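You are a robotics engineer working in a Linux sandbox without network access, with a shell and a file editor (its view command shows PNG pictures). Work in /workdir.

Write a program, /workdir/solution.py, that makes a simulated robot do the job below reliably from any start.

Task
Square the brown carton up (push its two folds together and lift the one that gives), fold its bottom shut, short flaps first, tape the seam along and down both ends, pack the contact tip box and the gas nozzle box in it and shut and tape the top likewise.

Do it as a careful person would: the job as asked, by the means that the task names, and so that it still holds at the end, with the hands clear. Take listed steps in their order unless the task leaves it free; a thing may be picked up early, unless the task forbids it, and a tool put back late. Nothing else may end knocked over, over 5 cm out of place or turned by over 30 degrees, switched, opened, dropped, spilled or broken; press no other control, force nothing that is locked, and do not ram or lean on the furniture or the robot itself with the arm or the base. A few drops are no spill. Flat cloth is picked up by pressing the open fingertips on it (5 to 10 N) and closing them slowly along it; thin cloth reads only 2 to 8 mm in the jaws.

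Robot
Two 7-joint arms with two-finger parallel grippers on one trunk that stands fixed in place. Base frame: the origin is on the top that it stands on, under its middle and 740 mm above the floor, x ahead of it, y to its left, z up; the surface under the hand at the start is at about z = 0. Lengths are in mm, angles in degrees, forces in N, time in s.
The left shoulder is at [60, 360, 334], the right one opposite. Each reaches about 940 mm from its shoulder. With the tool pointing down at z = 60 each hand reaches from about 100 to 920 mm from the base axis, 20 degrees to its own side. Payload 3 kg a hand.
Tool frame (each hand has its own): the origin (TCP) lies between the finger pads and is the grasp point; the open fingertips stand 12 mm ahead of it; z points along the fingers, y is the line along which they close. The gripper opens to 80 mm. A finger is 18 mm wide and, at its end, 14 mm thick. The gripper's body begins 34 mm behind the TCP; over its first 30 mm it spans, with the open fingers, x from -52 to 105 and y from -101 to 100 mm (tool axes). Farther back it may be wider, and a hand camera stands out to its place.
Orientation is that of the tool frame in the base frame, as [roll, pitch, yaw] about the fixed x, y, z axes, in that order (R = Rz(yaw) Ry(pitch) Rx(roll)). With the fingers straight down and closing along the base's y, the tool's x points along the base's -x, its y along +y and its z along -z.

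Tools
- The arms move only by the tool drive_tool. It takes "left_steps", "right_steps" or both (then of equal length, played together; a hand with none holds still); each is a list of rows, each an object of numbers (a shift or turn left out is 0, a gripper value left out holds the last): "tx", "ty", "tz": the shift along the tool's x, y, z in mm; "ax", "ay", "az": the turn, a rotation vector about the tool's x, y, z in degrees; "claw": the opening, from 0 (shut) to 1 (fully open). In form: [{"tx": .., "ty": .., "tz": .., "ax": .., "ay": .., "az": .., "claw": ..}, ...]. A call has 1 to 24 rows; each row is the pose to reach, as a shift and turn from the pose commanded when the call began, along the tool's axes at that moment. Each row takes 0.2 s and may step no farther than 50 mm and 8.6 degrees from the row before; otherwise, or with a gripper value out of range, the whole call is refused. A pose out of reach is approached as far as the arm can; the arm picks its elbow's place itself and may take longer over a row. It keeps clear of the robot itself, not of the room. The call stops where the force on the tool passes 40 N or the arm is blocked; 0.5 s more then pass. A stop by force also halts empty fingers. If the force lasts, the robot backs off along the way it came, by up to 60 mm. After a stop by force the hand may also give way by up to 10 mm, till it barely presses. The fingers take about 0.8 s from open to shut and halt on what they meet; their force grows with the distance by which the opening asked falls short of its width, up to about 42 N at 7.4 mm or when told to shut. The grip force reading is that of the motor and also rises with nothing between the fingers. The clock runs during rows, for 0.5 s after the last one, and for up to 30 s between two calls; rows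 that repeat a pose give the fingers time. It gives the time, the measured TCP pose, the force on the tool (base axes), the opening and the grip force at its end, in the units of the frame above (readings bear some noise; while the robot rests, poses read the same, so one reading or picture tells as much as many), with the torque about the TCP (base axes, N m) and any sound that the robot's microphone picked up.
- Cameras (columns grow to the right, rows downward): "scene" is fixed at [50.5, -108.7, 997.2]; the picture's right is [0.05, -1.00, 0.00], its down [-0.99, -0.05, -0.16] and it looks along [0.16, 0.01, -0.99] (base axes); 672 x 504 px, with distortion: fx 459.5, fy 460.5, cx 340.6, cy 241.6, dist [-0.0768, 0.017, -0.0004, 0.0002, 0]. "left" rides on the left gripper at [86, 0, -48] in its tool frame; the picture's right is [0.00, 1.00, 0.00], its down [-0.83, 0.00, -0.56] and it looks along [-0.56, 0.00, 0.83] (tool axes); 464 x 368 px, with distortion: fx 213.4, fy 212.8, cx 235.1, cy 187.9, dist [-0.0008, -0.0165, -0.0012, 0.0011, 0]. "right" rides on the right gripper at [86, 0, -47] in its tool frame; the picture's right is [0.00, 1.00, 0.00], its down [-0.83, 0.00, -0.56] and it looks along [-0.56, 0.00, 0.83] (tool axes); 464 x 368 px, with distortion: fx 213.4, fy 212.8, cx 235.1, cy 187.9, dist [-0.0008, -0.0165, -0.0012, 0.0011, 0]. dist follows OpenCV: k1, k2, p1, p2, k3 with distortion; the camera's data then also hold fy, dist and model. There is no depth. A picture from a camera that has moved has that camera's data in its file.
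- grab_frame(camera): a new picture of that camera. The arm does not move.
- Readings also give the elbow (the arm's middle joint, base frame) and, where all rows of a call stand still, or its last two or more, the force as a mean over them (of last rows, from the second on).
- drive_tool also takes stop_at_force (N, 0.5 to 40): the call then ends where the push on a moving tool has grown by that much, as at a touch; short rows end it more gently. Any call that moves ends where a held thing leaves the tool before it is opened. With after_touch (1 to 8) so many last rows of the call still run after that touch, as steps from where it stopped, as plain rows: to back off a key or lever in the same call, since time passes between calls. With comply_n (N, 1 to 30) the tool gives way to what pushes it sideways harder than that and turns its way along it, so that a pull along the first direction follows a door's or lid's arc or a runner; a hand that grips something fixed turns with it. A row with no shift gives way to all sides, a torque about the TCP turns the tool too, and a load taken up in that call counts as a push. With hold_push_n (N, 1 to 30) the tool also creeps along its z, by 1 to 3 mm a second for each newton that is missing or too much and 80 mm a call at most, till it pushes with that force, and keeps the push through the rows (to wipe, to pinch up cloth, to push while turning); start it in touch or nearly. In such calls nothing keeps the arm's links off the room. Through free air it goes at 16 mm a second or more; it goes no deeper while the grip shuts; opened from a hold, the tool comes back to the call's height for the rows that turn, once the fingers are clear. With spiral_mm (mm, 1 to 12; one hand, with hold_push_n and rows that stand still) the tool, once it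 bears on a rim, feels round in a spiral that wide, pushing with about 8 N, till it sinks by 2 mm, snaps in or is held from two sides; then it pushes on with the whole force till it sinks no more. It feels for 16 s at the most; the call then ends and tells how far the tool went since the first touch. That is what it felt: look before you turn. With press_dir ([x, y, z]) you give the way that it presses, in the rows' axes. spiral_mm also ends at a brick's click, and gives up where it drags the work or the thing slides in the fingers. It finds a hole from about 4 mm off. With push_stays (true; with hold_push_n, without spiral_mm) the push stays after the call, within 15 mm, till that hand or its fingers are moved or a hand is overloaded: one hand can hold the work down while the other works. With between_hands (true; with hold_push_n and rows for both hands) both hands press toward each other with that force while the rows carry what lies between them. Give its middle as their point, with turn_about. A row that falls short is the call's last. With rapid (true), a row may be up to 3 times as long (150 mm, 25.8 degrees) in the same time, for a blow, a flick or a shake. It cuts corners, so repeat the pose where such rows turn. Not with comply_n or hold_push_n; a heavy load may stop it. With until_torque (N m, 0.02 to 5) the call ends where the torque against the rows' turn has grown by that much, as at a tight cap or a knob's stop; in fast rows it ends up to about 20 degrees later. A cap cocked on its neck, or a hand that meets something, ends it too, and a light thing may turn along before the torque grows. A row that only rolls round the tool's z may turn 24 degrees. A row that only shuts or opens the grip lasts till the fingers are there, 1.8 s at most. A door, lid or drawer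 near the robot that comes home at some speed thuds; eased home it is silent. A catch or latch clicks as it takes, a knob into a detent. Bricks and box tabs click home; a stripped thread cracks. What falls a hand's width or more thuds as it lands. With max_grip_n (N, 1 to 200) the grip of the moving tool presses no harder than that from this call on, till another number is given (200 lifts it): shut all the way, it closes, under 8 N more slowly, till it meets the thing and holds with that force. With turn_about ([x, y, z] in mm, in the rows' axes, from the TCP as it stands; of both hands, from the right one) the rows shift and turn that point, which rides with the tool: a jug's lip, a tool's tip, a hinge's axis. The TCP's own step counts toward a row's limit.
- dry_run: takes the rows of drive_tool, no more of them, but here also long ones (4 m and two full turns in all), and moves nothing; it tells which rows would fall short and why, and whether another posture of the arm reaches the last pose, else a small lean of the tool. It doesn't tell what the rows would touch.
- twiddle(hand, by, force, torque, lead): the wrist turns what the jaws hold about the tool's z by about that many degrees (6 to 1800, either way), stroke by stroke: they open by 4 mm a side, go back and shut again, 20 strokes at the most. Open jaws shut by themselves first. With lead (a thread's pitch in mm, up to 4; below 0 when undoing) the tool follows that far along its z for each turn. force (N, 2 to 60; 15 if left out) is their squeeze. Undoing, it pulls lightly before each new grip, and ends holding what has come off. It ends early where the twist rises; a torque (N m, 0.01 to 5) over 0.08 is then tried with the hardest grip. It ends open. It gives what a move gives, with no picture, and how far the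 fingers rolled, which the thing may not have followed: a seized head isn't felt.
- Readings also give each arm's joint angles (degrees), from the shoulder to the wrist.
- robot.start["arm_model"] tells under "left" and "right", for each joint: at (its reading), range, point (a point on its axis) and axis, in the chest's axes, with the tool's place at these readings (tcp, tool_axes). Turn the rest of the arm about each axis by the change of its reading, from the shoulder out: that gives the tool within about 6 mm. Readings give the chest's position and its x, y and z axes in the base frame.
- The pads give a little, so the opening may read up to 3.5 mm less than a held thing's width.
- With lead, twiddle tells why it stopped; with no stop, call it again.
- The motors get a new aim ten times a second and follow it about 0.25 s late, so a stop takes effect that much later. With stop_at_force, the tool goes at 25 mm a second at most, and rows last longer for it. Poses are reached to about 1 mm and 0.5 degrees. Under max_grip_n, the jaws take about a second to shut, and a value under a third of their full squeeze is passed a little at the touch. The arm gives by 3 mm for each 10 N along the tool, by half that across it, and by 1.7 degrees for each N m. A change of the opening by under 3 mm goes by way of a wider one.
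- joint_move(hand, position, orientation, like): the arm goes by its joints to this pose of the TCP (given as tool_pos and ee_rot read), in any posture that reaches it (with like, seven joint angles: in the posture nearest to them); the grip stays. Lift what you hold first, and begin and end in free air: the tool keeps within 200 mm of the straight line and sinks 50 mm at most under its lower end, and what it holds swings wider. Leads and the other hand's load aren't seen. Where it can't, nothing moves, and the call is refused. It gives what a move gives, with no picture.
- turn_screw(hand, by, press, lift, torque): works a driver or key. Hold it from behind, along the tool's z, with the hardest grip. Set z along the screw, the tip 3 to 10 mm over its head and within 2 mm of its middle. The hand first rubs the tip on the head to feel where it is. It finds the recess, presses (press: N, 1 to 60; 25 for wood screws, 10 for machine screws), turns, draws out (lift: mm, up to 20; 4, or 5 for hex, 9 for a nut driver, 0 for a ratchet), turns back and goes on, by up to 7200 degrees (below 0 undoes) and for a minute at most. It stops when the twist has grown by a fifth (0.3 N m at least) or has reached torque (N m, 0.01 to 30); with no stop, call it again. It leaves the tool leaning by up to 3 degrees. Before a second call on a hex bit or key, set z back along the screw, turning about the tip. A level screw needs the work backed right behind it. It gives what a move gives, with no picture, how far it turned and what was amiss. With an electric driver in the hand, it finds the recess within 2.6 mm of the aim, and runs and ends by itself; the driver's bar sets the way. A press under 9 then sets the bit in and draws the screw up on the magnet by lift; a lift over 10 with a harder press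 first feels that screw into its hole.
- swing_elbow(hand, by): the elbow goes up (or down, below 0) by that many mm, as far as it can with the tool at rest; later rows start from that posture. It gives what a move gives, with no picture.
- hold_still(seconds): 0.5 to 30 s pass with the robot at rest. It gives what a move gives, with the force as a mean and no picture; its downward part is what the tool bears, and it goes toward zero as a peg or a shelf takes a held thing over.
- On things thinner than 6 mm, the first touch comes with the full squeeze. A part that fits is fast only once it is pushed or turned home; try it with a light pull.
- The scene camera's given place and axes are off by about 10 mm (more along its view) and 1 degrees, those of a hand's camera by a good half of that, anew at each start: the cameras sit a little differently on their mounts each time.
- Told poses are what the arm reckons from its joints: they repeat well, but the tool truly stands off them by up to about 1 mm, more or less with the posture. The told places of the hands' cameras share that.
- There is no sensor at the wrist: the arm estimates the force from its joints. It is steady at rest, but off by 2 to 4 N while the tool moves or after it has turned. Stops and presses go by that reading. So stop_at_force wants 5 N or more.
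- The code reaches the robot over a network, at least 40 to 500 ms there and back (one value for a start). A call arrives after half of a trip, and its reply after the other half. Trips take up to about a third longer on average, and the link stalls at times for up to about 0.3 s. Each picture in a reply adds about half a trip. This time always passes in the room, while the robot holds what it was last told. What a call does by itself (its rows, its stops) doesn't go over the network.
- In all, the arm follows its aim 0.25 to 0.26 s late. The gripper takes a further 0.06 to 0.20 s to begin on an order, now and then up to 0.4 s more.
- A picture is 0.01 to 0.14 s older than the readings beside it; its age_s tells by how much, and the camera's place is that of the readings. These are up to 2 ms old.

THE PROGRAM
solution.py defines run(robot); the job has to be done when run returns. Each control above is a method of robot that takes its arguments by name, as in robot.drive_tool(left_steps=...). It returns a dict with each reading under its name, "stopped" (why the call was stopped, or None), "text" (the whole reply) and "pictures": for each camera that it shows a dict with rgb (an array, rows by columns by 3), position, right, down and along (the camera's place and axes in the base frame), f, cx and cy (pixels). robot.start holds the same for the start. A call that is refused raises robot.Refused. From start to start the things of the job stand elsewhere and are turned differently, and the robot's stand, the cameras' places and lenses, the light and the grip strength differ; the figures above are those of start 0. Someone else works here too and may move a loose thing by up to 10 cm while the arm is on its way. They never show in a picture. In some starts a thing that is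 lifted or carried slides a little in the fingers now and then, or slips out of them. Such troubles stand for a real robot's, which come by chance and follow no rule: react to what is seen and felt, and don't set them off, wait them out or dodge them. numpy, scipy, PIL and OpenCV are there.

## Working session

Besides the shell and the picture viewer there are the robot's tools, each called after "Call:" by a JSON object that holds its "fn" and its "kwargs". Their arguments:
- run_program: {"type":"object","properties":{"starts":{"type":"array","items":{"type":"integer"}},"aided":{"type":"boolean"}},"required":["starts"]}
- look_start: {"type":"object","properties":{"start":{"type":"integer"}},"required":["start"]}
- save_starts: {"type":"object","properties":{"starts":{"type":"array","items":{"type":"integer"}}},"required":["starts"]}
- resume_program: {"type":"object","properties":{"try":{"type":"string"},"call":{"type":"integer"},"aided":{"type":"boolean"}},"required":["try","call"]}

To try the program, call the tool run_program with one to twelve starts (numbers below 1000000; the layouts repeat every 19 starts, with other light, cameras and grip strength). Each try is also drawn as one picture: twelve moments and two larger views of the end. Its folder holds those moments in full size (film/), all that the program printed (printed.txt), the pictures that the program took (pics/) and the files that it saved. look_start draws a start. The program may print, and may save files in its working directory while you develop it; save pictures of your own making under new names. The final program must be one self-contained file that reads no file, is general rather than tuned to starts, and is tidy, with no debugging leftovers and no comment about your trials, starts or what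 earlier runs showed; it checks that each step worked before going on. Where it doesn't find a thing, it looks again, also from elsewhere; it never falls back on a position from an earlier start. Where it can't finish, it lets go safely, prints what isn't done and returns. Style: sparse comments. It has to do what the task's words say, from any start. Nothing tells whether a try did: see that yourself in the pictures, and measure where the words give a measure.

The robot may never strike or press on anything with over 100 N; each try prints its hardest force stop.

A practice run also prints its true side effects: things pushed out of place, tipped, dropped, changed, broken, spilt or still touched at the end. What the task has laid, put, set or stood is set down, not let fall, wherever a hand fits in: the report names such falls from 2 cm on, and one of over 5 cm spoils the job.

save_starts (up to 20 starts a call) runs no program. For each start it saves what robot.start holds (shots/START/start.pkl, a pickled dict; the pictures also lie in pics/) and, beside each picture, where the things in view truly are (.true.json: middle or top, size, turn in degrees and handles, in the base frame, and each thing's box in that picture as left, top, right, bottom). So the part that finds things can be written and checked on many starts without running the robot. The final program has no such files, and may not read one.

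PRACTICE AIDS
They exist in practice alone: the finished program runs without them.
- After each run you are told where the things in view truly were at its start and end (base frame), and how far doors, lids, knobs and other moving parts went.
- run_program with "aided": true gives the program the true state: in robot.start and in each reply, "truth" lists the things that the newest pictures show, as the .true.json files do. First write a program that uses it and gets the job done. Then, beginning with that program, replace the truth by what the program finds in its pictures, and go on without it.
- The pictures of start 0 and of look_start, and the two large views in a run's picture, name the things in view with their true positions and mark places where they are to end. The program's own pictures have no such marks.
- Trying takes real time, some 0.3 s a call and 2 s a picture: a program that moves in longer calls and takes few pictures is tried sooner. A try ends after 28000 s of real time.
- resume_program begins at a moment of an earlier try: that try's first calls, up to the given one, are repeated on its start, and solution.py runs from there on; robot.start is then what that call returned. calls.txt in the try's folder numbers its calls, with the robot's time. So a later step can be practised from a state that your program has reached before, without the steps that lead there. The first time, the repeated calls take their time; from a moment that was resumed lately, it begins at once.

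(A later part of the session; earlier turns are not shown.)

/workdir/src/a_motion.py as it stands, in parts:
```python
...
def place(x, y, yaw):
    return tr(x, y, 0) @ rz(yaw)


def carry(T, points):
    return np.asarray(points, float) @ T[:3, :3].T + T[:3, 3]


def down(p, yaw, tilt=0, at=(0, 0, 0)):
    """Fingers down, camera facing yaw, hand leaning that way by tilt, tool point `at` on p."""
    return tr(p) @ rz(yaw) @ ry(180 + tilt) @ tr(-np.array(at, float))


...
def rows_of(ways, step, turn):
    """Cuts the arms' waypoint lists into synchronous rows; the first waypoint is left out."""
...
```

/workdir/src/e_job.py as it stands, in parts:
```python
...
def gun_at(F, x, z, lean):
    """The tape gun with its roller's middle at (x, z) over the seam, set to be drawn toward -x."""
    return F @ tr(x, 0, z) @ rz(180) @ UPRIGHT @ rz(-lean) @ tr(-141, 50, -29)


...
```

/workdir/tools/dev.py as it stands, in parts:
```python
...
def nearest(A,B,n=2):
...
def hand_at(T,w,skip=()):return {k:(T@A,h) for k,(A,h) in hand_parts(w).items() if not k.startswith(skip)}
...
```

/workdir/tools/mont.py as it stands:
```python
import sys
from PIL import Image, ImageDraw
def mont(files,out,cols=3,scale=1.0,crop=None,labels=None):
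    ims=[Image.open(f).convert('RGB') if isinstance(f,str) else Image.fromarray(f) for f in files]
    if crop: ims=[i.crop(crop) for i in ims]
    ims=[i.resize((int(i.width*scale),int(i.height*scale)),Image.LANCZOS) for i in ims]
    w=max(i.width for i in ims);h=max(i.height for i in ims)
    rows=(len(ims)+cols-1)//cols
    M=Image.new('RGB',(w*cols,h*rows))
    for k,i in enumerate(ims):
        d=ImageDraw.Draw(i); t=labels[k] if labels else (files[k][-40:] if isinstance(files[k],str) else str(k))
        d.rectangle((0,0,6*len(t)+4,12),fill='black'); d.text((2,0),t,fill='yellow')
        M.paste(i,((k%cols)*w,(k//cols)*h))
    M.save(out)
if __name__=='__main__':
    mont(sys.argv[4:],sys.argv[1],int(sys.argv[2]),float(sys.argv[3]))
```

```bash
cd /workdir; cat src/e_job.py
```

```text
# ---------------------------------------------------------------- the job

TIP = (0, 0, 12)
UPRIGHT = np.array([[-1, 0, 0, 0], [0, 0, 1, 0], [0, 1, 0, 0], [0, 0, 0, 1.]])
ROLLER = (141, -50, 29)
GUN_BALLS = np.array([(33, 7, 29, 60), (95, -30, 29, 36), (140, -48, 29, 30), (-90, -18, 29, 22), (-135, -18, 29, 22)], float)
SKEWS = [rz(t) for t in (0, 12, -12)], [rx(r) @ rz(t) for r in (0, 10, -10) for t in (0, 12, -12, 24, -24)]


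def arc(angle, bite=None):
    """A flap's free edge (inward, up) from its crease, pressed in a little while it stands steep."""
    r = 71 - (np.interp(angle, [0, 45, 70], [4.5, 1, 0]) if bite is None else bite)
    return r * sin(angle) - 2 * cos(angle) * (angle > 0), r * cos(angle) + 2 * sin(angle)


def gun_at(F, x, z, lean):
    """The tape gun with its roller's middle at (x, z) over the seam, set to be drawn toward -x."""
    return F @ tr(x, 0, z) @ rz(180) @ UPRIGHT @ rz(-lean) @ tr(-141, 50, -29)


def about(T, turn):
    return tr(T[:3, 3]) @ turn @ tr(-T[:3, 3])


def raised(T, dz):
    return tr(0, 0, dz) @ T


class Job(Eyes):
    def __init__(self, robot):
        super().__init__(robot)
        self.held, self.hold = {}, {}
        self.sink, self.trim = 0, np.zeros(3)

    def rest(self, arm):
        if np.abs(self.joints(arm) - REST).max() > 15:
            self.enter({arm: REST})

    def back_off(self):
        """Lifts hands that are low, after a move that went wrong."""
        for arm in ARMS:
            T = self.pose(arm)
            if T[2, 3] < 260:
                self.aim[arm] = T
                self.drive(**{arm: [T @ tr(0, 0, -25), raised(T @ tr(0, 0, -25), 80)]}, step=15)

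    def still(self, name, *cameras):
        """A check: looks at a thing again, and tells whether it is about where it was."""
        def check():
            before = self.at[name]
            return self.spot(name, *cameras) and all(np.less(gap(before, self.at[name]), (10, 6)))
        return check

    def settle(self, arm, depth):
        """A check: sets `sink` so that the hand, now bearing on something, is held back by that depth."""
        def check():
            self.sink += np.clip(depth - self.lag(arm)[2], -4, 4)
            return True
        return check

    # ---- carrying

    def pick_script(self, name, arm, hold, skew, opening):
        """The jaws may come at the thing askew; it turns square to them as they shut."""
        T, self.target = self.at[name] @ about(hold, skew) @ hold, name

        def gripped():
            self.held[arm], self.hold[arm] = name, hold
            if self.holding(arm):
                del self.things[name]
                self.set_load(arm)
                return True
        return [{arm: T @ tr(0, 0, -62), 'claw': opening}, self.still(name, arm), {arm: T @ tr(0, 0, -32), 'step': 15},
                {arm: T, 'step': 5}, {arm: T, 'claw': 0, 'dwell': 4}, gripped,
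                {arm: raised(T, 20), 'step': 7}, {arm: raised(T, 62), 'step': 20}]

    def set_load(self, arm):
        name = self.held[arm]
        length, width, height = SIZE[name]
        B = GUN_BALLS if name == GUN else np.array([(s * length / 4, 0, height / 2, 28) for s in (1, -1)])
        self.load[arm] = np.c_[carry(inv(self.hold[arm]), B[:, :3]), B[:, 3]]

    def holding(self, arm):
        return abs(self.width(arm) - (22 if self.held[arm] == GUN else SIZE[self.held[arm]][1])) < 7

    def release(self, arm, opening):
        self.grip(arm, opening, dwell=3)
        self.held.pop(arm, None)
        self.load[arm] = []

    def take(self, name, arms, holds):
        """Picks a thing up with the best of these arms and holds."""
        opening = 55 if name == GUN else SIZE[name][1] + 26
        for _ in range(5):
            arms = sorted(arms, key=lambda a: abs(np.linalg.norm((self.at[name][:3, 3] - shoulder(a))[:2]) - 480))
            for arm in ARMS:
                if np.linalg.norm(self.aim[arm][:3, 3] - self.at[name][:3, 3]) > 220 or len(arms) == 1 and arm not in arms:
                    self.rest(arm)
            done = self.perform(self.pick_script, [(name, a, h, s, opening) for h in holds for s in SKEWS[name == GUN] for a in arms], 7)
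            if done and self.holding(done[1]):
                return done[1]
            for arm in list(self.held):
                self.release(arm, opening)
            if not self.spot(name, *ARMS):
                self.back_off()
                self.search(name)
        raise Trouble(f'could not pick up the {name}')

    def put_script(self, arm, spot):
        name, T = self.held.get(arm), spot @ self.hold[arm]

        def let_go():
            self.release(arm, self.width(arm) + 24)
            self.note(name, spot)
            return True
        return [{arm: raised(T, 62)}, lambda: self.check_hold(arm), {arm: raised(T, 18), 'step': 20},
                {arm: raised(T, -1), 'step': 4, 'stop_at_force': 12}, let_go, {arm: T @ tr(0, 0, -62), 'step': 20}]

    def check_hold(self, arm):
        """Whether the hand still has its thing; measures how that lies in it."""
        if not self.holding(arm):
            return False
        self.hold[arm] = self.spot_hold(arm, self.held[arm], self.hold[arm])
        self.set_load(arm)
        return True

    def put(self, arm, spots):
        """Sets the held thing down on the best of these spots; False if it was lost on the way."""
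        name = self.held[arm]
        if self.perform(self.put_script, [(arm, s) for s in spots], 9):
            return True
        self.release(arm, 80)
        self.back_off()
        self.search(name)
        return False

    def box_holds(self, name):
        return [rz(yaw) @ down([x, 0, SIZE[name][2] - 9], 0, tilt)
                for x, tilt in ((0, 0), (0, 15), (0, -12), (15, 30), (20, 45)) for yaw in (0, 180)]

    def gun_holds(self):
        return [down([x, -18, 30], yaw, tilt) for x, yaw, tilt in
                ((-45, 180, 12), (-45, 180, 3), (-45, 180, 22), (-47, 180, 35), (-50, 180, -5), (-52, 0, 5), (-62, 0, 15))]

    # ---- making room

    def in_way(self, name, pose):
        """Whether a thing there would stand where the carton is drawn along or worked on."""
        corners = carry(pose, outline(name))
        sweep = [mix(self.at[CARTON], self.opening_place(), s) for s in np.linspace(.1, 1, 6)]
        return to_box(corners, tr(290, 55), [140, 405, 50]).min() < 0 or \
            min(to_box(corners, T, [170, 117, 50]).min() for T in sweep) < 10

    def spare_spots(self, name, xs, ys, yaws):
        """Vacant places out of the way, the roomiest and handiest first."""
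        points, found = self.obstacles(name), []
        for spot in (place(x, y, yaw) for x in xs for y in ys for yaw in yaws):
            room = to_box(points, spot, np.array(SIZE[name]) / 2).min()
            if room > 30 and self.on_bench(spot[:3, 3], 60) and not self.in_way(name, spot):
                awkward = min(abs(np.linalg.norm(spot[:2, 3] - shoulder(a)[:2]) - 500) for a in ARMS)
                found.append((max(awkward, 120) / 3 - min(room, 75), spot))
        return [spot @ rz(turn) for _, spot in sorted(found, key=lambda f: f[0])[:14] for turn in (0, 180)]

    def shift(self, name, arms, holds, spots):
        """Moves a thing to one of the spots, with an arm and a hold that suit both ends of the way."""
        def worth(arm, hold, poses):
            return self.select(lambda T: [{arm: raised(T, 62)}, {arm: T}], [(T @ hold,) for T in poses], 9)[1]
        for arm in ARMS:
            self.rest(arm)
        found, self.target = [], name
        for hold, arm in ((h, a) for h in holds for a in arms):
            pick = worth(arm, hold, [self.at[name] @ about(hold, skew) for skew in SKEWS[name == GUN]])
            found.append((min(pick, worth(arm, hold, spots)) if pick > 0 else pick, arm, hold))
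            if found[-1][0] > 9:
                break
        _, arm, hold = max(found, key=lambda f: f[0])
        return self.put(self.take(name, [arm], [hold]), spots)

    def plan_work(self):
        """Picks the work place, and the hold on the gun, with which the left arm tapes the upright carton best."""
        strokes = ((170, -30, 95), (170, -30, 95), (111, -46, 95), (100, 12, 80), (-85, 10, 30), (-113, -46, 22), (-160, -46, 65))
        found = []
        for x in np.minimum((300, 280, 265, 250), self.edge - 82):
            for k, hold in enumerate(self.gun_holds()[:3]):
                F = place(x + 8, 95, 90) @ tr(0, 0, RIM['upright'])
                rows = rows_of({'left': [gun_at(F, *s) @ hold for s in strokes]}, 30, 9)['left']
                found.append((min(12, max(self.options('left', rows, False)[0], default=-99)) + x / 12 - k / 10, x, k))
        _, x, k = max(found)
        self.work, self.tape_holds = place(x, 110, 90), [self.gun_holds()[k], self.gun_holds()[0]]

    def clear_bench(self):
        self.plan_work()
        for name in sorted(BOXES, key=lambda n: -self.at[n][0, 3]):
            for _ in range(3):
                if self.in_way(name, self.at[name]):
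                    spots = self.spare_spots(name, range(95, 601, 25), range(-480, 481, 40), (0, 90))
                    self.shift(name, ARMS, self.box_holds(name), spots)

    def pass_gun(self):
        """Brings a tape gun that lies on the right to where the left hand can take it."""
        for _ in range(3):
            if self.at[GUN][1, 3] > 0:
                return
            spots = self.spare_spots(GUN, range(400, 601, 30), range(240, 441, 40), (90, 70, 110))
            self.shift(GUN, ['right'], self.gun_holds(), spots)
        raise Trouble('could not bring the tape gun over')

    def return_gun(self):
        for _ in range(3):
            self.spot(GUN, *ARMS)
            if all(np.less(gap(self.at[GUN], self.home), (41, 25))):
                return
            self.shift(GUN, ['left' if self.home[1, 3] > 0 else 'right'], self.gun_holds(), self.near(self.home))
        raise Trouble('could not put the tape gun back')

    @staticmethod
    def near(T):
        return [T] + [T @ place(r * cos(a), r * sin(a), turn) for r, turns in ((18, (0,)), (30, (0, 16, -16)))
                      for turn in turns for a in (90, -90, 45, -45, 0, 180)]

    # ---- squaring

    def opening_place(self):
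        side = np.sign(heading(self.at[CARTON]))
        return place(min(297, self.edge - 65), -25 * side, 99 * side)

    def drag_way(self, goal):
        """The way for the flat carton that keeps it farthest from everything else."""
        start, points = self.at[CARTON], self.obstacles(CARTON)
        room = lambda T: to_box(points, T, [170, 117, 500]).clip(None, 25)
        had = np.minimum(room(start), room(goal))
        best = (np.inf, None)
        for k in range(60):
            via = mix(start, goal, self.rng.uniform(.2, .8)) @ place(*self.rng.normal(0, [1.5 * k, 1.5 * k, k / 2]))
            way = [mix(a, b, s) for a, b in ((start, via), (via, goal)) for s in np.linspace(.2, 1, 5)]
            cost = max((had - room(T)).max() for T in way) + (gap(start, via)[0] + gap(via, goal)[0]) / 15
            if cost < best[0] and self.on_bench(via[:3, 3], 50):
                best = (cost, via)
        return [T for T in (best[1], goal) if T is not None]

    def drag_script(self, way, arm, x, y, yaw):
        at = lambda T, z: T @ tr(x, y, z - self.sink) @ ry(-2 * (x < -30)) @ down([0, 0, 0], yaw, 0, TIP)
        start, self.target = self.at[CARTON], CARTON
        way = [mix(a, b, s) for a, b in zip([start] + way, way) for s in (.5, 1)]
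        return [{arm: at(start, 150), 'claw': 80}, self.still(CARTON, arm, 'scene'), {arm: at(start, 28), 'step': 25},
                {arm: at(start, 11), 'step': 4}, self.settle(arm, 3), {arm: at(start, 11)}, self.settle(arm, 3),
                {arm: [at(T, 11) for T in way], 'step': 10, 'turn': 3}, {arm: at(way[-1], 130), 'step': 25}]

    def fetch_carton(self):
        for _ in range(5):
            goal = self.opening_place()
            miss = np.abs(self.at[CARTON][:2, 3] - goal[:2, 3])
            if miss[0] < 12 and miss[1] < 30 and gap(goal, self.at[CARTON])[1] < 6:
                return
            self.sink, way = 0, self.drag_way(goal)
            arms = sorted(ARMS, key=lambda a: SIDE[a] * self.at[CARTON][1, 3])
            self.rest(arms[1])
            variants = [(way, arms[0], x, y, yaw) for y in (0, 40, -40) for x in (30, 70, -80, 110, -110)
                        for yaw in (90, -90, 45, -45, 135, -135, 0, 180)]
            if self.perform(self.drag_script, variants):
                self.note(CARTON, goal)
            self.watch()
        raise Trouble('could not draw the flat carton to the middle')

    def square_script(self, tube):
        """One hand stops a fold while the other presses the far fold toward it and carries it up and over."""
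        flat, self.target = self.at[CARTON] @ tr(-70), CARTON
        lifter = 'left' if heading(flat) > 0 else 'right'
        stopper = OTHER[lifter]
        far = lambda C, x, z: C @ down([x, 0, z], 180, 8, (-9, 0, 12))
        near = lambda C, x, z, tilt=3: C @ down([x, 0, z + 18 * sin(tilt)], 0, -tilt, (-9, 0, 12))
        over = lambda a, dz=0: far(tube, 98.5 + 140 * cos(a), dz + 2 + 139 * sin(a))
        swing = []
        for a, squeeze, tilt, z in ((2, 19, 3, 2), (6, 19, 3, 2), (12, 16, 3, 2), (20, 12, 3, 2.5), (30, 9, 5, 3), (45, 7, 10, 3.5),
                                    (60, 5, 17, 3.5), (72, 4, 24, 4), (84, 3, 33, 7), (96, 2, 38, 11)):
            C = mix(flat, tube, min(1, 1 - cos(a)))
            swing.append({lifter: far(C, 98.5 + 140 * cos(a) + 2 * sin(a) - squeeze / 2, 2 + 139 * sin(a)),
                          stopper: near(C, squeeze / 2 - 100 - 3 * sin(a), z, tilt), 'step': 6, 'turn': 2})
        return [{lifter: far(flat, 258, 100), stopper: near(flat, -118, 100), 'claw': 60}, self.still(CARTON, *ARMS),
                {lifter: far(flat, 256, 22), stopper: near(flat, -116, 16), 'step': 25},
                {lifter: far(flat, 255, 7), stopper: near(flat, -115, 2.5), 'step': 4},
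                {lifter: far(flat, 238, 7), stopper: near(flat, -100, 2), 'step': 4}, *swing,
                {lifter: over(102, -2), stopper: near(tube, -118, 14, 38), 'step': 4},
                {stopper: [near(tube, -155, 25, 35), near(tube, -185, 90, 25)], 'step': 15},
                {lifter: [over(a) for a in (112, 122, 128)], 'step': 8},
                {lifter: over(138), 'step': 3, 'stop_at_force': 15},
                {lifter: [over(a, (135 - a) / 2) for a in (125, 110, 90)] + [over(85, 60)], 'step': 8}]

    def square(self):
        for _ in range(4):
            self.fetch_carton()
            side = np.sign(heading(self.at[CARTON]))
            x = self.opening_place()[0, 3]
            done = self.perform(self.square_script, [(place(x, y * side, 90 * side),) for y in (45, 25)])
            if done:
                self.stance, self.bottom = 'lying', -side
                self.note(CARTON, place(*done[0][:2, 3], 90))
                self.watch()
                return
            self.back_off()
            self.watch()
        raise Trouble('could not square the carton')

    # ---- turning over

    def roll_script(self, angle, grip, roll, lean):
        """Both hands take the carton by its ends and carry it to the work place, rolling it about its length."""
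        shares, self.target = np.linspace(0, 1, 1 + int(abs(angle)) // 15), CARTON
        a = abs(angle) * shares
        if angle == 180:
            high = np.maximum(74 * sin(a) + np.maximum(116 * cos(a), -50 * cos(a)), np.interp(a, [0, 90, 130, 180], [0, 118, 100, 0]))
        else:
            high = 74 * cos(a) + 116 * sin(a)
        high[1:-1] += 12

        def hand(arm, i, out):
            s, turn = shares[i], angle * shares[i]
            T = tr(30 * sin(180 * s), 0, high[i]) @ mix(self.at[CARTON], self.work, s) @ rx(turn) @ tr(0, 0, grip) @ rx(roll)
            tilt = -15 * cos(roll + turn) - lean * sin(roll + turn)
            return T @ rz(90 - 90 * SIDE[arm]) @ tr(104 + out + 9 * abs(sin(tilt))) @ ry(tilt - 90) @ tr(0, 0, -12)
        hands = lambda rows, out, **more: dict({arm: [hand(arm, i, out) for i in rows] for arm in ARMS}, **more)
        return [dict({arm: hand(arm, 0, 35) for arm in ARMS}, claw=40), self.still(CARTON, 'scene'), hands([0], 6, step=20),
                hands([0], -3.5, step=3), hands(range(1, len(a) - 1), -3.5, step=15, turn=5),
                hands([-1], -3.5, step=6, turn=3), hands([-1], 4, step=4), hands([-1], 35, step=20)]

    def slide_script(self, arm, x, yaw):
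        """Presses on both long flaps and slides the carton back to the work place."""
        start, self.target = self.at[CARTON], CARTON
        at = lambda T, z: T @ down([x, 0, RIM[self.stance] + z], yaw, 0, TIP)
        via = tr(0, -min(60, 4 * gap(start, self.work)[1])) @ mix(start, self.work, .6)
        return [{arm: at(start, 100), 'claw': 80}, {arm: at(start, 55), 'step': 20}, {arm: at(start, 14), 'step': 8},
                {arm: at(start, -1), 'step': 4}, {arm: [at(via, -1), at(self.work, -1)], 'step': 8, 'turn': 2},
                {arm: [at(self.work, 40), at(self.work, 100)], 'step': 15}]

    def centre(self, off):
        """Brings the carton back to the work place if it is more than that far from it."""
        for _ in range(3):
            if any(np.greater(gap(self.at[CARTON], self.work), (off, off / 3))):
                self.rest('left')
                if self.perform(self.slide_script, [('right', x, yaw) for x in (0, -40, 40) for yaw in (0, 180)]):
                    self.note(CARTON, self.work)
                self.watch()

    def turn_over(self):
        angle = 90 * self.bottom if self.stance == 'lying' else 180
        grip, rolls = {-90: (40, (-30, -20)), 90: (35, (-135, -125)), 180: (-13, (-165, -180))}[angle]
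        variants = [(angle, grip, roll, lean) for roll in rolls for lean in (15, 25)]
        for _ in range(3):
            if angle == 180:
                self.centre(15)
            if self.perform(self.roll_script, variants):
                self.stance, self.flaps = 'upright' if angle == 180 else 'bottom up', np.zeros(4)
                self.note(CARTON, self.work)
                self.watch()
                return
            self.watch()
        raise Trouble('could not turn the carton over')

    # ---- flaps

    def rim(self):
        self.target = CARTON
        return self.at[CARTON] @ tr(0, 0, RIM[self.stance])

    def short_script(self, end, arm, side):
        def at(*a):
            inward, up = arc(*a)
            return self.rim() @ down([end * (102 - inward), side * 33, up - 4], -90 * side, 0, TIP)
        return [{arm: at(0, -35), 'claw': 0}, self.still(CARTON, OTHER[arm], 'scene'), {arm: at(0, -3), 'step': 20}, {arm: at(0), 'step': 3},
                {arm: [at(a) for a in (10, 20, 30, 45, 60, 75, 90, 104)], 'step': 7},
                {arm: [at(80, 0), at(55, -5), at(35, -55)], 'step': 15}]

    def long_pose(self, side, x, tilts, angle, bite=None, out=0):
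        inward, up = arc(angle, bite)
        tilt = np.interp(angle, [0, 52, 90], tilts)
        return self.rim() @ down([x, side * (72 - inward + out), up + 3 * sin(tilt)], -90 * side, -tilt, TIP)

    def first_long_script(self, side, arm):
        """One hand keeps both short flaps down till the long flap that the other folds has caught them."""
        holder = OTHER[arm]
        hold = lambda z, x=0: self.rim() @ down([x * SIDE[holder], -side * 37, z], 90 * side, 0, TIP)
        at = lambda *a: self.long_pose(side, 55 * SIDE[arm], (22, 55, 25), *a)
        return [{holder: hold(105), arm: at(0, -40, 70), 'claw': {holder: 80, arm: 0}},
                {holder: hold(45), 'step': 20}, {holder: hold(-2), 'step': 6},
                {arm: [at(0, -20), at(0, -3)], 'step': 20}, {arm: at(0), 'step': 3},
                {arm: [at(a) for a in (10, 20, 30, 41, 52)], 'step': 5},
                {holder: [hold(105), hold(130, 190)], 'step': 25},
                {arm: [at(a) for a in (62, 75, 90)], 'step': 7},
                {arm: [at(70, 0), at(45, -5), at(25, -50)], 'step': 15}]

    def second_long_script(self, side, arm, tilt):
        at = lambda *a: self.long_pose(side, 0, (tilt,) * 3, *a)
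        return [{arm: at(0, -35), 'claw': 0}, self.still(CARTON, OTHER[arm], 'scene'), {arm: at(0, -3), 'step': 20}, {arm: at(0), 'step': 3},
                {arm: [at(a) for a in (10, 20, 30, 45, 60, 75, 90)], 'step': 7},
                {arm: [at(70, 0), at(45, -5), at(25, -50)], 'step': 15}]

    def fold(self):
        """Creases the flaps, each till it stays bent: the short ones, then the long ones."""
        for _ in range(9):
            f = self.flaps
            if f[:2].min() < 30:
                end = 1 if f[0] < 30 else -1
                done = self.perform(self.short_script, [(end, a, s) for a in ('right', 'left') for s in (-1, 1)])
                f[(1 - end) // 2] = 60 * bool(done)
            elif f[2:].max() < 22:
                done = self.perform(self.first_long_script, [(s, a) for s in (-1, 1) for a in ARMS])
                if done:
                    f[2 + (1 - done[0]) // 2] = 40
            elif f[2:].min() < 22:
                side = 1 if f[2] < 22 else -1
                done = self.perform(self.second_long_script, [(side, a, t) for a in ('right', 'left') for t in (10, 25)])
                f[2 + (1 - side) // 2] = 40 * bool(done)
            else:
                return
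            if not done:
                self.back_off()
            self.watch()
        raise Trouble('could not fold the flaps')

    # ---- taping

    def feel(self, axis, sign, depth):
        """A check: shifts the roller's way so that it is held back by that depth where it bears now."""
        def check():
            roller = carry(inv(self.hold['left']), ROLLER)
            held = (carry(self.pose('left'), roller) - carry(self.aim['left'], roller)) @ self.rim()[:3, axis]
            self.trim[axis] += sign * np.clip(sign * held - depth, -5, 5)
            return self.holding('left')
        return check

    def tape_script(self, x, tilt):
        """The left hand draws the gun up one end, along the seam and down the other; the right holds the carton."""
        F = self.rim()
        gun = lambda *a: gun_at(F @ tr(self.trim), *a) @ self.hold['left']
        seam = lambda y, z: F @ down([-45, y, z + 4.5], 0, -tilt, TIP)
        flap = lambda y, z: F @ down([x, y, z + 7], 90, 52, TIP)
        check = lambda: self.check_hold('left')
        first, top, last = self.feel(0, 1, 5), self.feel(2, 1, 3), self.feel(0, -1, 2.8)
        return [{'left': gun(170, -30, 95), 'right': seam(0, 100)}, check, {'right': seam(0, 55), 'step': 20, 'claw': 80},
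                {'right': seam(0, 22), 'step': 8}, {'right': seam(0, 8), 'step': 4, 'claw': 56},
                {'right': seam(0, -4), 'step': 3, 'claw': 40},
                {'left': gun(128, -46, 95), 'step': 12}, {'left': gun(111.5, -46, 95), 'step': 3}, first,
                {'left': gun(111.5, -46, 95)}, first, {'left': [gun(111.5, -45, 95), gun(111.5, 0, 95)], 'step': 5},
                {'left': [gun(104 + 7.5 * cos(a), 2 + 11 * sin(a), 95 - a / 6) for a in (0, 30, 60, 90)], 'step': 3},
                {'left': gun(88, 11.5, 80), 'step': 4}, top, {'left': gun(70, 11.5, 80), 'step': 6},
                {'right': [seam(0, 30), flap(57, 35)], 'step': 20},
                {'right': flap(57, 10), 'step': 12, 'claw': 80}, {'right': flap(57, -4), 'step': 4}, check,
                {'left': [gun(30, 11, 70), gun(-85, 9.5, 30)], 'step': 8, 'turn': 3}, check,
                {'left': [gun(-104 - 9.5 * cos(a), 2 + 8.5 * sin(a), 22) for a in (90, 60, 30, 0)] + [gun(-113.5, -8, 22)], 'step': 3},
                last, {'left': gun(-113.5, -14, 22), 'step': 3}, last, {'left': gun(-113.5, -46, 22), 'step': 5},
                {'left': gun(-142, -46, 22), 'step': 6}, {'left': gun(-155, 50, 50), 'step': 20}, {'right': flap(70, 80), 'step': 20}]

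    def tape(self):
        for _ in range(3):
            self.centre(15)
            self.take(GUN, ['left'], self.tape_holds)
            self.trim = np.zeros(3)
            origin = self.at[GUN]
            if self.home[1, 3] > 0:
                origin = self.home if self.stance == 'upright' else tr(0, max(0, 470 - self.home[1, 3])) @ self.home
            done = self.perform(self.tape_script, [(x, tilt) for tilt in (25, 35) for x in (-20, 5, -50)])
            self.flaps[:] = 90
            self.rest('right')
            self.put('left', self.near(origin))
            self.watch()
            if done:
                return
        raise Trouble('could not tape the seam')

    # ---- packing

    def pack_script(self, arm, x, yaw):
        T = self.rim() @ down([x, 0, 0], yaw)
        return [{arm: raised(T, 125)}, lambda: self.check_hold(arm), {arm: raised(T, 45), 'step': 12},
                lambda: self.release(arm, self.width(arm) + 14) or True, {arm: raised(T, 125), 'step': 20}]

    def pack(self):
        for name, x in zip(BOXES, (-40, 40)):
            arm = self.take(name, ARMS, self.box_holds(name))
            self.rest(OTHER[arm])
            self.perform(self.pack_script, [(arm, x, yaw) for yaw in (90, -90)])
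        self.watch()

    def steps(self):
        return [('find the things', self.survey), ('bring the tape gun over', self.pass_gun), ('make room', self.clear_bench),
                ('square the carton', self.square), ('stand it bottom up', self.turn_over), ('fold the bottom', self.fold),
                ('tape the bottom', self.tape), ('stand it upright', self.turn_over), ('pack the boxes', self.pack),
                ('fold the top', self.fold), ('tape the top', self.tape), ('put the tape gun back', self.return_gun)]
```

```bash
cd /workdir; for s in 2 1 13 7; do echo "-- $s"; grep '=====' runs/043_start$s/log.txt; done; cat tools/vis0.py tools/lk.py tools/layouts.py tools/lg.sh exp/all.sh; nproc; free -g
```

```text
-- 2
===== find the things 0 18:20:03
===== bring the tape gun over 0 18:20:03
===== make room 43 18:20:56
===== square the carton 111 18:22:10
===== stand it bottom up 206 18:24:11
===== fold the bottom 247 18:25:01
===== tape the bottom 368 18:27:07
===== stand it upright 489 18:30:53
===== pack the boxes 538 18:32:22
===== fold the top 618 18:34:52
===== tape the top 739 18:38:26
===== put the tape gun back 872 18:44:03
-- 1
===== find the things 0 18:20:04
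===== bring the tape gun over 0 18:20:04
===== make room 0 18:20:04
===== square the carton 36 18:20:55
===== stand it bottom up 134 18:22:55
===== fold the bottom 166 18:23:37
===== tape the bottom 268 18:25:46
-- 13
===== find the things 0 18:20:03
===== bring the tape gun over 0 18:20:03
===== make room 0 18:20:03
===== square the carton 68 18:21:30
===== stand it bottom up 184 18:23:49
===== fold the bottom 217 18:24:31
===== tape the bottom 322 18:26:33
===== stand it upright 441 18:29:59
===== pack the boxes 479 18:31:05
===== fold the top 565 18:33:46
===== tape the top 670 18:36:58
-- 7
===== find the things 0 18:20:03
===== bring the tape gun over 0 18:20:03
===== make room 0 18:20:03
import numpy as np, json, cv2
from PIL import Image
def load(p):
    c=json.load(open(p.replace('.png','.json')));c['rgb']=np.array(Image.open(p).convert('RGB'));return c
def project(c,P):
    P=np.asarray(P,float);d=P-np.array(c['position'])
    z=d@np.array(c['along']);x=d@np.array(c['right'])/z;y=d@np.array(c['down'])/z
    k1,k2,p1,p2,k3=c['dist'];r2=np.minimum(x*x+y*y,2.5);g=1+k1*r2+k2*r2*r2+k3*r2**3
    u=c['f']*(x*g+2*p1*x*y+p2*(r2+2*x*x))+c['cx'];v=c['fy']*(y*g+p1*(r2+2*y*y)+2*p2*x*y)+c['cy']
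    return np.where(z>1,u,-1e4),np.where(z>1,v,-1e4)
def rect(c,T,xr,yr,s=4,grid=10):
    """plane T (4x4), columns x, rows -y"""
    xs=np.arange(xr[0],xr[1],1/s);ys=np.arange(yr[1],yr[0],-1/s);X,Y=np.meshgrid(xs,ys)
    P=T[:3,3]+X[...,None]*T[:3,0]+Y[...,None]*T[:3,1]
    u,v=project(c,P);im=cv2.remap(c['rgb'],u.astype('f4'),v.astype('f4'),cv2.INTER_CUBIC)
    if grid:
        o=im.copy()
        for x in range(int(np.ceil(xr[0]/grid))*grid,xr[1],grid):
            k=int((x-xr[0])*s);cv2.line(o,(k,0),(k,len(ys)),(255,255,255),1)
            if x%(2*grid)==0:cv2.putText(im,str(x),(k+1,len(ys)-4),0,.4,(255,255,0))
        for y in range(int(np.ceil(yr[0]/grid))*grid,yr[1],grid):
            k=int((yr[1]-y)*s);cv2.line(o,(0,k),(len(xs),k),(255,255,255),1)
            if y%(2*grid)==0:cv2.putText(im,str(y),(2,k-1),0,.4,(255,255,0))
        im=cv2.addWeighted(im,.8,o,.2,0)
    return im
def plane(p,yaw):
    T=np.eye(4);a=np.radians(yaw);T[:2,:2]=[[np.cos(a),-np.sin(a)],[np.sin(a),np.cos(a)]];T[:3,3]=p;return T
"""lk.py run start slice [cams] [cols] [scale]: montage of saved looks"""
import sys,glob,pickle,numpy as np,cv2
sys.path.insert(0,'/workdir/tools')
from mont import mont
a=sys.argv[1:]+['']*4
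f=sorted(glob.glob(f'/workdir/runs/{a[0]}_start{a[1]}/look*.pkl'));f=eval('[f[i] for i in %s]'%a[2]) if a[2][0]=='[' else eval('f[%s]'%a[2])
ims=[];lab=[]
for x in f:
    d=pickle.load(open(x,'rb'))
    for c,p in d['pics'].items():
        if not a[3] or c in a[3]:
            im=np.asarray(p['rgb'],'u1');ims.append(cv2.resize(im,(im.shape[1]*368//im.shape[0],368),interpolation=cv2.INTER_AREA));lab.append(f"{x[-7:-4]} {c} {d['what']} t{d['now']['time']:.0f}")
mont(ims,'/workdir/v/a.png',int(a[4] or 4),float(a[5] or 1),labels=lab)
import json,glob
def layout(n):
    o={}
    for f in sorted(glob.glob(f'/workdir/shots/{n}/pics/*.true.json')):
        d=json.load(open(f))
        for t in (d if isinstance(d,list) else d.get('things',d)): o.setdefault(t['name'],t)
    return o
if __name__=='__main__':
    for n in range(19):
        o=layout(n)
        print(n,*[f"{k.replace('brown carton','c').replace(' box','').replace('red tape ','')}({(t.get('centre')or t['top'])[0]:.0f},{(t.get('centre')or t['top'])[1]:.0f},{t.get('yaw',0):.0f})" for k,t in o.items() if 'flap' not in k and 'wall' not in k and k!='brown carton'])
# lg.sh RUN START FROM TO : log lines between two patterns
f=$(ls -d /workdir/runs/$1_start$2)/log.txt; sed -n "/$3/,/${4:-ZZZZ}/p" $f | sed 's/  */ /g;s/\[ /[/g;s/brown carton/c/g;s/stopped in row/STOP/;s/; the commanded.*//' | if [ -z "$Q" ]; then sed 's/ q\[[^]]*\]//'; else cat; fi | cut -c1-${W:-150}
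export OMP_NUM_THREADS=1; cd /workdir; (python3 exp/all.py $1 > /tmp/l.txt 2>&1 & python3 exp/all.py $2 > /tmp/r.txt 2>&1; wait); cat /tmp/l.txt /tmp/r.txt | sed 's/first_long/fl/g;s/second_long/sl/g;s/short/s/g'; date
2
               total        used        free      shared  buff/cache   available
Mem:               3           0           3           0           0           3
Swap:              0           0           0
```

```bash
cd /workdir; bash tools/lg.sh 043 1 "tape the bottom" | cut -c1-200 | head -60
```

```text
===== tape the bottom 268 18:25:46
 > pick_script ['red tape gun', 'left', 55] 7 l[-63 12 23 156 149 -26 -194] m7 c17 0.0s
279 l p[534 401 400] lag[0.3 0. -0.1] 0.2d F[0 -2 0] w55 
 see red tape gun [181. 512.] 177.0 right wall=90
 see red tape gun [181. 512.] 177.0 right wall=90
 > pick_script ['red tape gun', 'left', 55] 7 l[-46 14 22 152 147 -27 -200] m6 c41 0.1s
288 l p[171 542 91] lag[-0.1 -0.5 0.2] 0.3d F[-1 0 0] w55 
 see red tape gun [181. 512.] 177.0 right wall=90
290 l p[233 524 61] lag[-0. -0.1 -0.1] 0.3d F[0 0 0] w55 
292 l p[227 527 30] lag[0. -0.2 -0.1] 0.3d F[1 1 1] w55 
294 l p[227 528 30] lag[0.1 0.1 -0.4] 0.2d F[0 0 0] w22 
295 l p[227 527 50] lag[0.1 -0.4 0.2] 0.5d F[-1 1 -5] w22 
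296 l p[227 527 92] lag[-0.2 -0.2 0. ] 0.3d F[0 0 -2] w22 
 > tape_script [-20, 25] 14 l[-19 -5 22 140 7 123 -182] m27 c54 r[-41 74 104 146 -76 60 16] m25 c25 0.6s
REFUSED joint_move left [-34. -5. 29. 143. 85. 37. -172.] it found no way there; nothing moved
 gun slip [-1.6 -0.3 0.1] -1 deg
316 r p[272 59 233] lag[-0.2 0.2 0.2] 0.2d F[-1 -1 -2] w80 
317 r p[272 59 202] lag[-0.1 0.5 2.3] 0.3d F[-1 0 4] w80 
318 r p[272 59 189] lag[-0.2 0.6 3.4] 0.1d F[0 1 8] w55 
320 r p[272 59 178] lag[-0.2 0.5 5.1] 0.3d F[0 3 12] w41 
321 l p[264 284 298] lag[-0.1 -0.6 -0.2] 0.2d F[-2 -1 -6] w22 
323 l p[265 270 299] lag[-0.2 1.5 0.2] 1.0d F[-2 2 -6] w22 
324 l p[265 270 299] lag[-0.2 1.7 0.3] 1.0d F[-3 2 -6] w22 
326 l p[265 268 344] lag[-0.1 0.6 -0. ] 0.9d F[-2 1 -5] w22 
331 l p[267 212 364] lag[-0.6 0.2 0.1] 0.3d F[-2 -2 -6] w22 
333 l p[268 196 363] lag[0.3 0.3 1.1] 0.2d F[-3 -3 -2] w22 heard:rip
334 l p[269 177 363] lag[0.2 -0.1 2.7] 0.4d F[-1 1 7] w22 
336 FAIL r p[259 60 206] lag[0. 0. 0.] 0.0d F[-1 1 -2] w40 STOP 8 (right hand): the force on the tool passed its limit at 40 N (the readings are
REFUSED joint_move right [-37. 64. 112. 142. -69. 70. -0.] it found no way there; nothing moved
338 FAIL r p[261 61 240] lag[0. 0. 0.] 0.0d F[-2 1 -2] w40 STOP 3 (left hand): the force on the tool passed its limit at 40 N (the readings are heard:
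Traceback (most recent call last):
 File "<string>", line 188, in trial
 File "/workdir/src/e_job.py", line 463, in tape
 self.rest('right')
 ~~~~~~~~~^^^^^^^^^
 File "/workdir/src/e_job.py", line 37, in rest
 self.enter({arm: REST})
 ~~~~~~~~~~^^^^^^^^^^^^^
 File "/workdir/src/b_arms.py", line 204, in enter
 if blocked and np.abs(self.joints(other) - goals.get(other, REST)).max() > 15 or not self.reach(arm, goals[arm]):
 ~~~~~~~~~~^^^^^^^^^^^^^^^^^
 File "/workdir/src/b_arms.py", line 195, in reach
 if all(self.swing(arm, self.joints(arm), B) for B in way[1:]):
 ~~~^^^^^^^^^^^^^^^^^^^^^^^^^^^^^^^^^^^^^^^^^^^^^^^^^^^^^^^
 File "/workdir/src/b_arms.py", line 195, in <genexpr>
 if all(self.swing(arm, self.joints(arm), B) for B in way[1:]):
 ~~~~~~~~~~^^^^^^^^^^^^^^^^^^^^^^^^^^
 File "<string>", line 17, in swing
 File "/workdir/src/b_arms.py", line 184, in swing
 raise Trouble(f'the {arm} arm ran into something')
<run_path>.Trouble: the right arm ran into something
```

```bash
mkdir -p /workdir/exp; cd /workdir; cat > exp/hold2.py <<'E'
exec(open('/workdir/tools/dev.py').read())
F=place(270,110,90)@tr(0,0,162)
def gparts(G):
    return {'roll':(G@tr(33,7,27),[50,50,27]),'roll45':(G@tr(33,7,27)@rz(45),[50,50,27]),'hand':(G@tr(-88,-18,29),[65,12,15]),'nose':(G@tr(115,-35,27),[40,28,27])}
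for tl in (12,3,22):
  hold=down([-45,-18,30],180,tl)
  G=gun_at(F,70,11.5,80);L=G@hold
  A={**{'L'+k:v for k,v in hand_at(L,22).items()},**gparts(G)}
  print('left tcp in F',carry(inv(F),L[:3,3]),'roll',carry(inv(F)@G,[33,7,29]),'handle end',carry(inv(F)@G,[-153,-18,29]))
  for tilt in (25,35):
    seam=lambda x,y,z:F@down([x,y,z+4.5],0,-tilt,TIP)
    for x in (-20,5,-50):
        flap=lambda y,z,x=x:F@down([x,y,z+7],90,52,TIP)
        for name,way in (('old',[seam(-45,0,-4),seam(-45,0,30),flap(57,35)]),('new',[seam(-45,0,-4),seam(-55,0,28),flap(90,30,-100),flap(75,35,x)])):
            rows=rows_of({'r':way},20,8)['r']
            o=[nearest(hand_at(T,40),A,1) for T in rows]
            print(tl,tilt,x,name,min(o,key=lambda a:a[0][0] if a else 99),[a[0][0] if a else 99 for a in o])
E
python3 exp/hold2.py
```

```text
left tcp in F [ 69.2  -1.  200.2] roll [107.4   0.  127.8] handle end [ 50.5   0.  306.6]
12 25 -20 old [(-15, 'body2', 'roll45')] [8, 5, 22, 4, -4, -1, -5, -4, -5, -15, -12, -10, -9, 2, 18, 35, 42]
12 25 -20 new [(2, 'body2', 'Lbody')] [10, 9, 25, 23, 10, 2, 12, 21, 28, 27, 32, 40, 53, 99, 99, 99, 99, 99, 79, 75, 72, 54]
12 25 5 old [(-20, 'body2', 'roll45')] [8, 5, 21, 1, -4, 0, -3, -3, -14, -20, -17, -18, -14, 2, 18, 22, 25]
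12 25 5 new [(2, 'body2', 'Lbody')] [10, 9, 25, 23, 10, 2, 12, 21, 28, 27, 32, 40, 53, 99, 99, 99, 99, 99, 80, 77, 74, 51, 42]
12 25 -50 old [(-5, 'body2', 'Lbody')] [8, 5, 22, 8, -2, -3, -5, -1, 7, -2, -3, 0, 2, 6, 20, 36, 52]
12 25 -50 new [(2, 'body2', 'Lbody')] [10, 9, 25, 23, 10, 2, 12, 21, 28, 27, 32, 40, 53, 99, 99, 99, 99, 99, 76, 70]
12 35 -20 old [(-10, 'body', 'roll45')] [22, 18, 24, 21, 2, -7, -5, -4, 1, -6, -10, -8, -9, 2, 18, 35, 42]
12 35 -20 new [(12, 'body2', 'Lbody')] [26, 27, 32, 39, 25, 12, 17, 26, 32, 34, 35, 42, 93, 99, 99, 99, 99, 99, 79, 75, 72, 54]
12 35 5 old [(-17, 'body', 'roll45')] [22, 18, 23, 18, -2, -5, -5, -7, -7, -16, -17, -17, -14, 2, 18, 22, 25]
12 35 5 new [(12, 'body2', 'Lbody')] [26, 27, 32, 39, 25, 12, 17, 26, 32, 34, 35, 42, 93, 99, 99, 99, 99, 99, 80, 77, 74, 51, 42]
12 35 -50 old [(-7, 'body2', 'Lbody')] [22, 18, 24, 25, 7, -7, -3, 2, 6, 6, -1, 2, 3, 6, 20, 36, 52]
12 35 -50 new [(12, 'body2', 'Lbody')] [26, 27, 32, 39, 25, 12, 17, 26, 32, 34, 35, 42, 93, 99, 99, 99, 99, 99, 76, 70]
left tcp in F [ 69.2  -1.  200.2] roll [107.4   0.  127.8] handle end [ 50.5   0.  306.6]
3 25 -20 old [(-15, 'body2', 'roll45')] [10, 9, 21, 2, -7, -8, -9, -7, -5, -15, -12, -10, -9, 2, 18, 35, 42]
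3 25 -20 new [(-1, 'body2', 'Lbody')] [10, 10, 28, 21, 9, -1, 9, 19, 25, 27, 32, 40, 53, 99, 99, 99, 99, 99, 79, 75, 72, 54]
3 25 5 old [(-20, 'body2', 'roll45')] [10, 9, 19, -1, -7, -7, -10, -6, -14, -20, -17, -18, -14, 2, 18, 22, 25]
3 25 5 new [(-1, 'body2', 'Lbody')] [10, 10, 28, 21, 9, -1, 9, 19, 25, 27, 32, 40, 53, 99, 99, 99, 99, 99, 80, 77, 74, 51, 42]
3 25 -50 old [(-10, 'body2', 'Lbody')] [10, 9, 22, 6, -5, -10, -7, -5, 6, -2, -3, 0, 2, 6, 20, 36, 52]
3 25 -50 new [(-1, 'body2', 'Lbody')] [10, 10, 28, 21, 9, -1, 9, 19, 25, 27, 32, 40, 53, 99, 99, 99, 99, 99, 76, 70]
3 35 -20 old [(-11, 'body2', 'Lbody')] [21, 18, 26, 18, 0, -11, -7, -4, 1, -6, -10, -8, -9, 2, 18, 35, 42]
3 35 -20 new [(11, 'body2', 'Lbody')] [25, 27, 32, 36, 23, 11, 13, 23, 29, 34, 35, 42, 88, 99, 99, 99, 99, 99, 79, 75, 72, 54]
3 35 5 old [(-17, 'body', 'roll45')] [21, 18, 26, 15, -4, -11, -9, -9, -7, -16, -17, -17, -14, 2, 18, 22, 25]
3 35 5 new [(11, 'body2', 'Lbody')] [25, 27, 32, 36, 23, 11, 13, 23, 29, 34, 35, 42, 88, 99, 99, 99, 99, 99, 80, 77, 74, 51, 42]
3 35 -50 old [(-8, 'body2', 'Lbody')] [21, 18, 26, 22, 5, -8, -4, -1, 2, 6, -1, 2, 3, 6, 20, 36, 52]
3 35 -50 new [(11, 'body2', 'Lbody')] [25, 27, 32, 36, 23, 11, 13, 23, 29, 34, 35, 42, 88, 99, 99, 99, 99, 99, 76, 70]
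left tcp in F [ 69.2  -1.  200.2] roll [107.4   0.  127.8] handle end [ 50.5   0.  306.6]
22 25 -20 old [(-15, 'body2', 'roll45')] [8, 1, 19, 9, 5, 5, 2, -1, -5, -15, -12, -10, -9, 2, 18, 35, 42]
22 25 -20 new [(4, 'body2', 'Lbody')] [10, 8, 21, 24, 12, 4, 15, 23, 30, 27, 32, 40, 53, 99, 99, 99, 99, 99, 79, 75, 72, 54]
22 25 5 old [(-20, 'body2', 'roll45')] [8, 1, 19, 8, 6, 5, 3, -2, -14, -20, -17, -18, -14, 2, 18, 22, 25]
22 25 5 new [(4, 'body2', 'Lbody')] [10, 8, 21, 24, 12, 4, 15, 23, 30, 27, 32, 40, 53, 99, 99, 99, 99, 99, 80, 77, 74, 51, 42]
22 25 -50 old [(-3, 'body', 'roll45')] [8, 1, 19, 12, 4, 3, 1, -1, 7, -2, -3, 0, 2, 6, 20, 36, 52]
22 25 -50 new [(4, 'body2', 'Lbody')] [10, 8, 21, 24, 12, 4, 15, 23, 30, 27, 32, 40, 53, 99, 99, 99, 99, 99, 76, 70]
22 35 -20 old [(-10, 'body', 'roll45')] [24, 18, 20, 25, 4, 0, 0, -1, 1, -6, -10, -8, -9, 2, 18, 35, 42]
22 35 -20 new [(13, 'body2', 'Lbody')] [28, 27, 31, 42, 28, 13, 18, 27, 34, 34, 35, 42, 98, 99, 99, 99, 99, 99, 79, 75, 72, 54]
22 35 5 old [(-17, 'body', 'roll45')] [24, 18, 19, 22, 2, 1, 1, -1, -7, -16, -17, -17, -14, 2, 18, 22, 25]
22 35 5 new [(13, 'body2', 'Lbody')] [28, 27, 31, 42, 28, 13, 18, 27, 34, 34, 35, 42, 98, 99, 99, 99, 99, 99, 80, 77, 74, 51, 42]
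22 35 -50 old [(-1, 'body2', 'Lbody')] [24, 18, 21, 28, 10, -1, 0, 3, 9, 6, -1, 2, 3, 6, 20, 36, 52]
22 35 -50 new [(13, 'body2', 'Lbody')] [28, 27, 31, 42, 28, 13, 18, 27, 34, 34, 35, 42, 98, 99, 99, 99, 99, 99, 76, 70]
```

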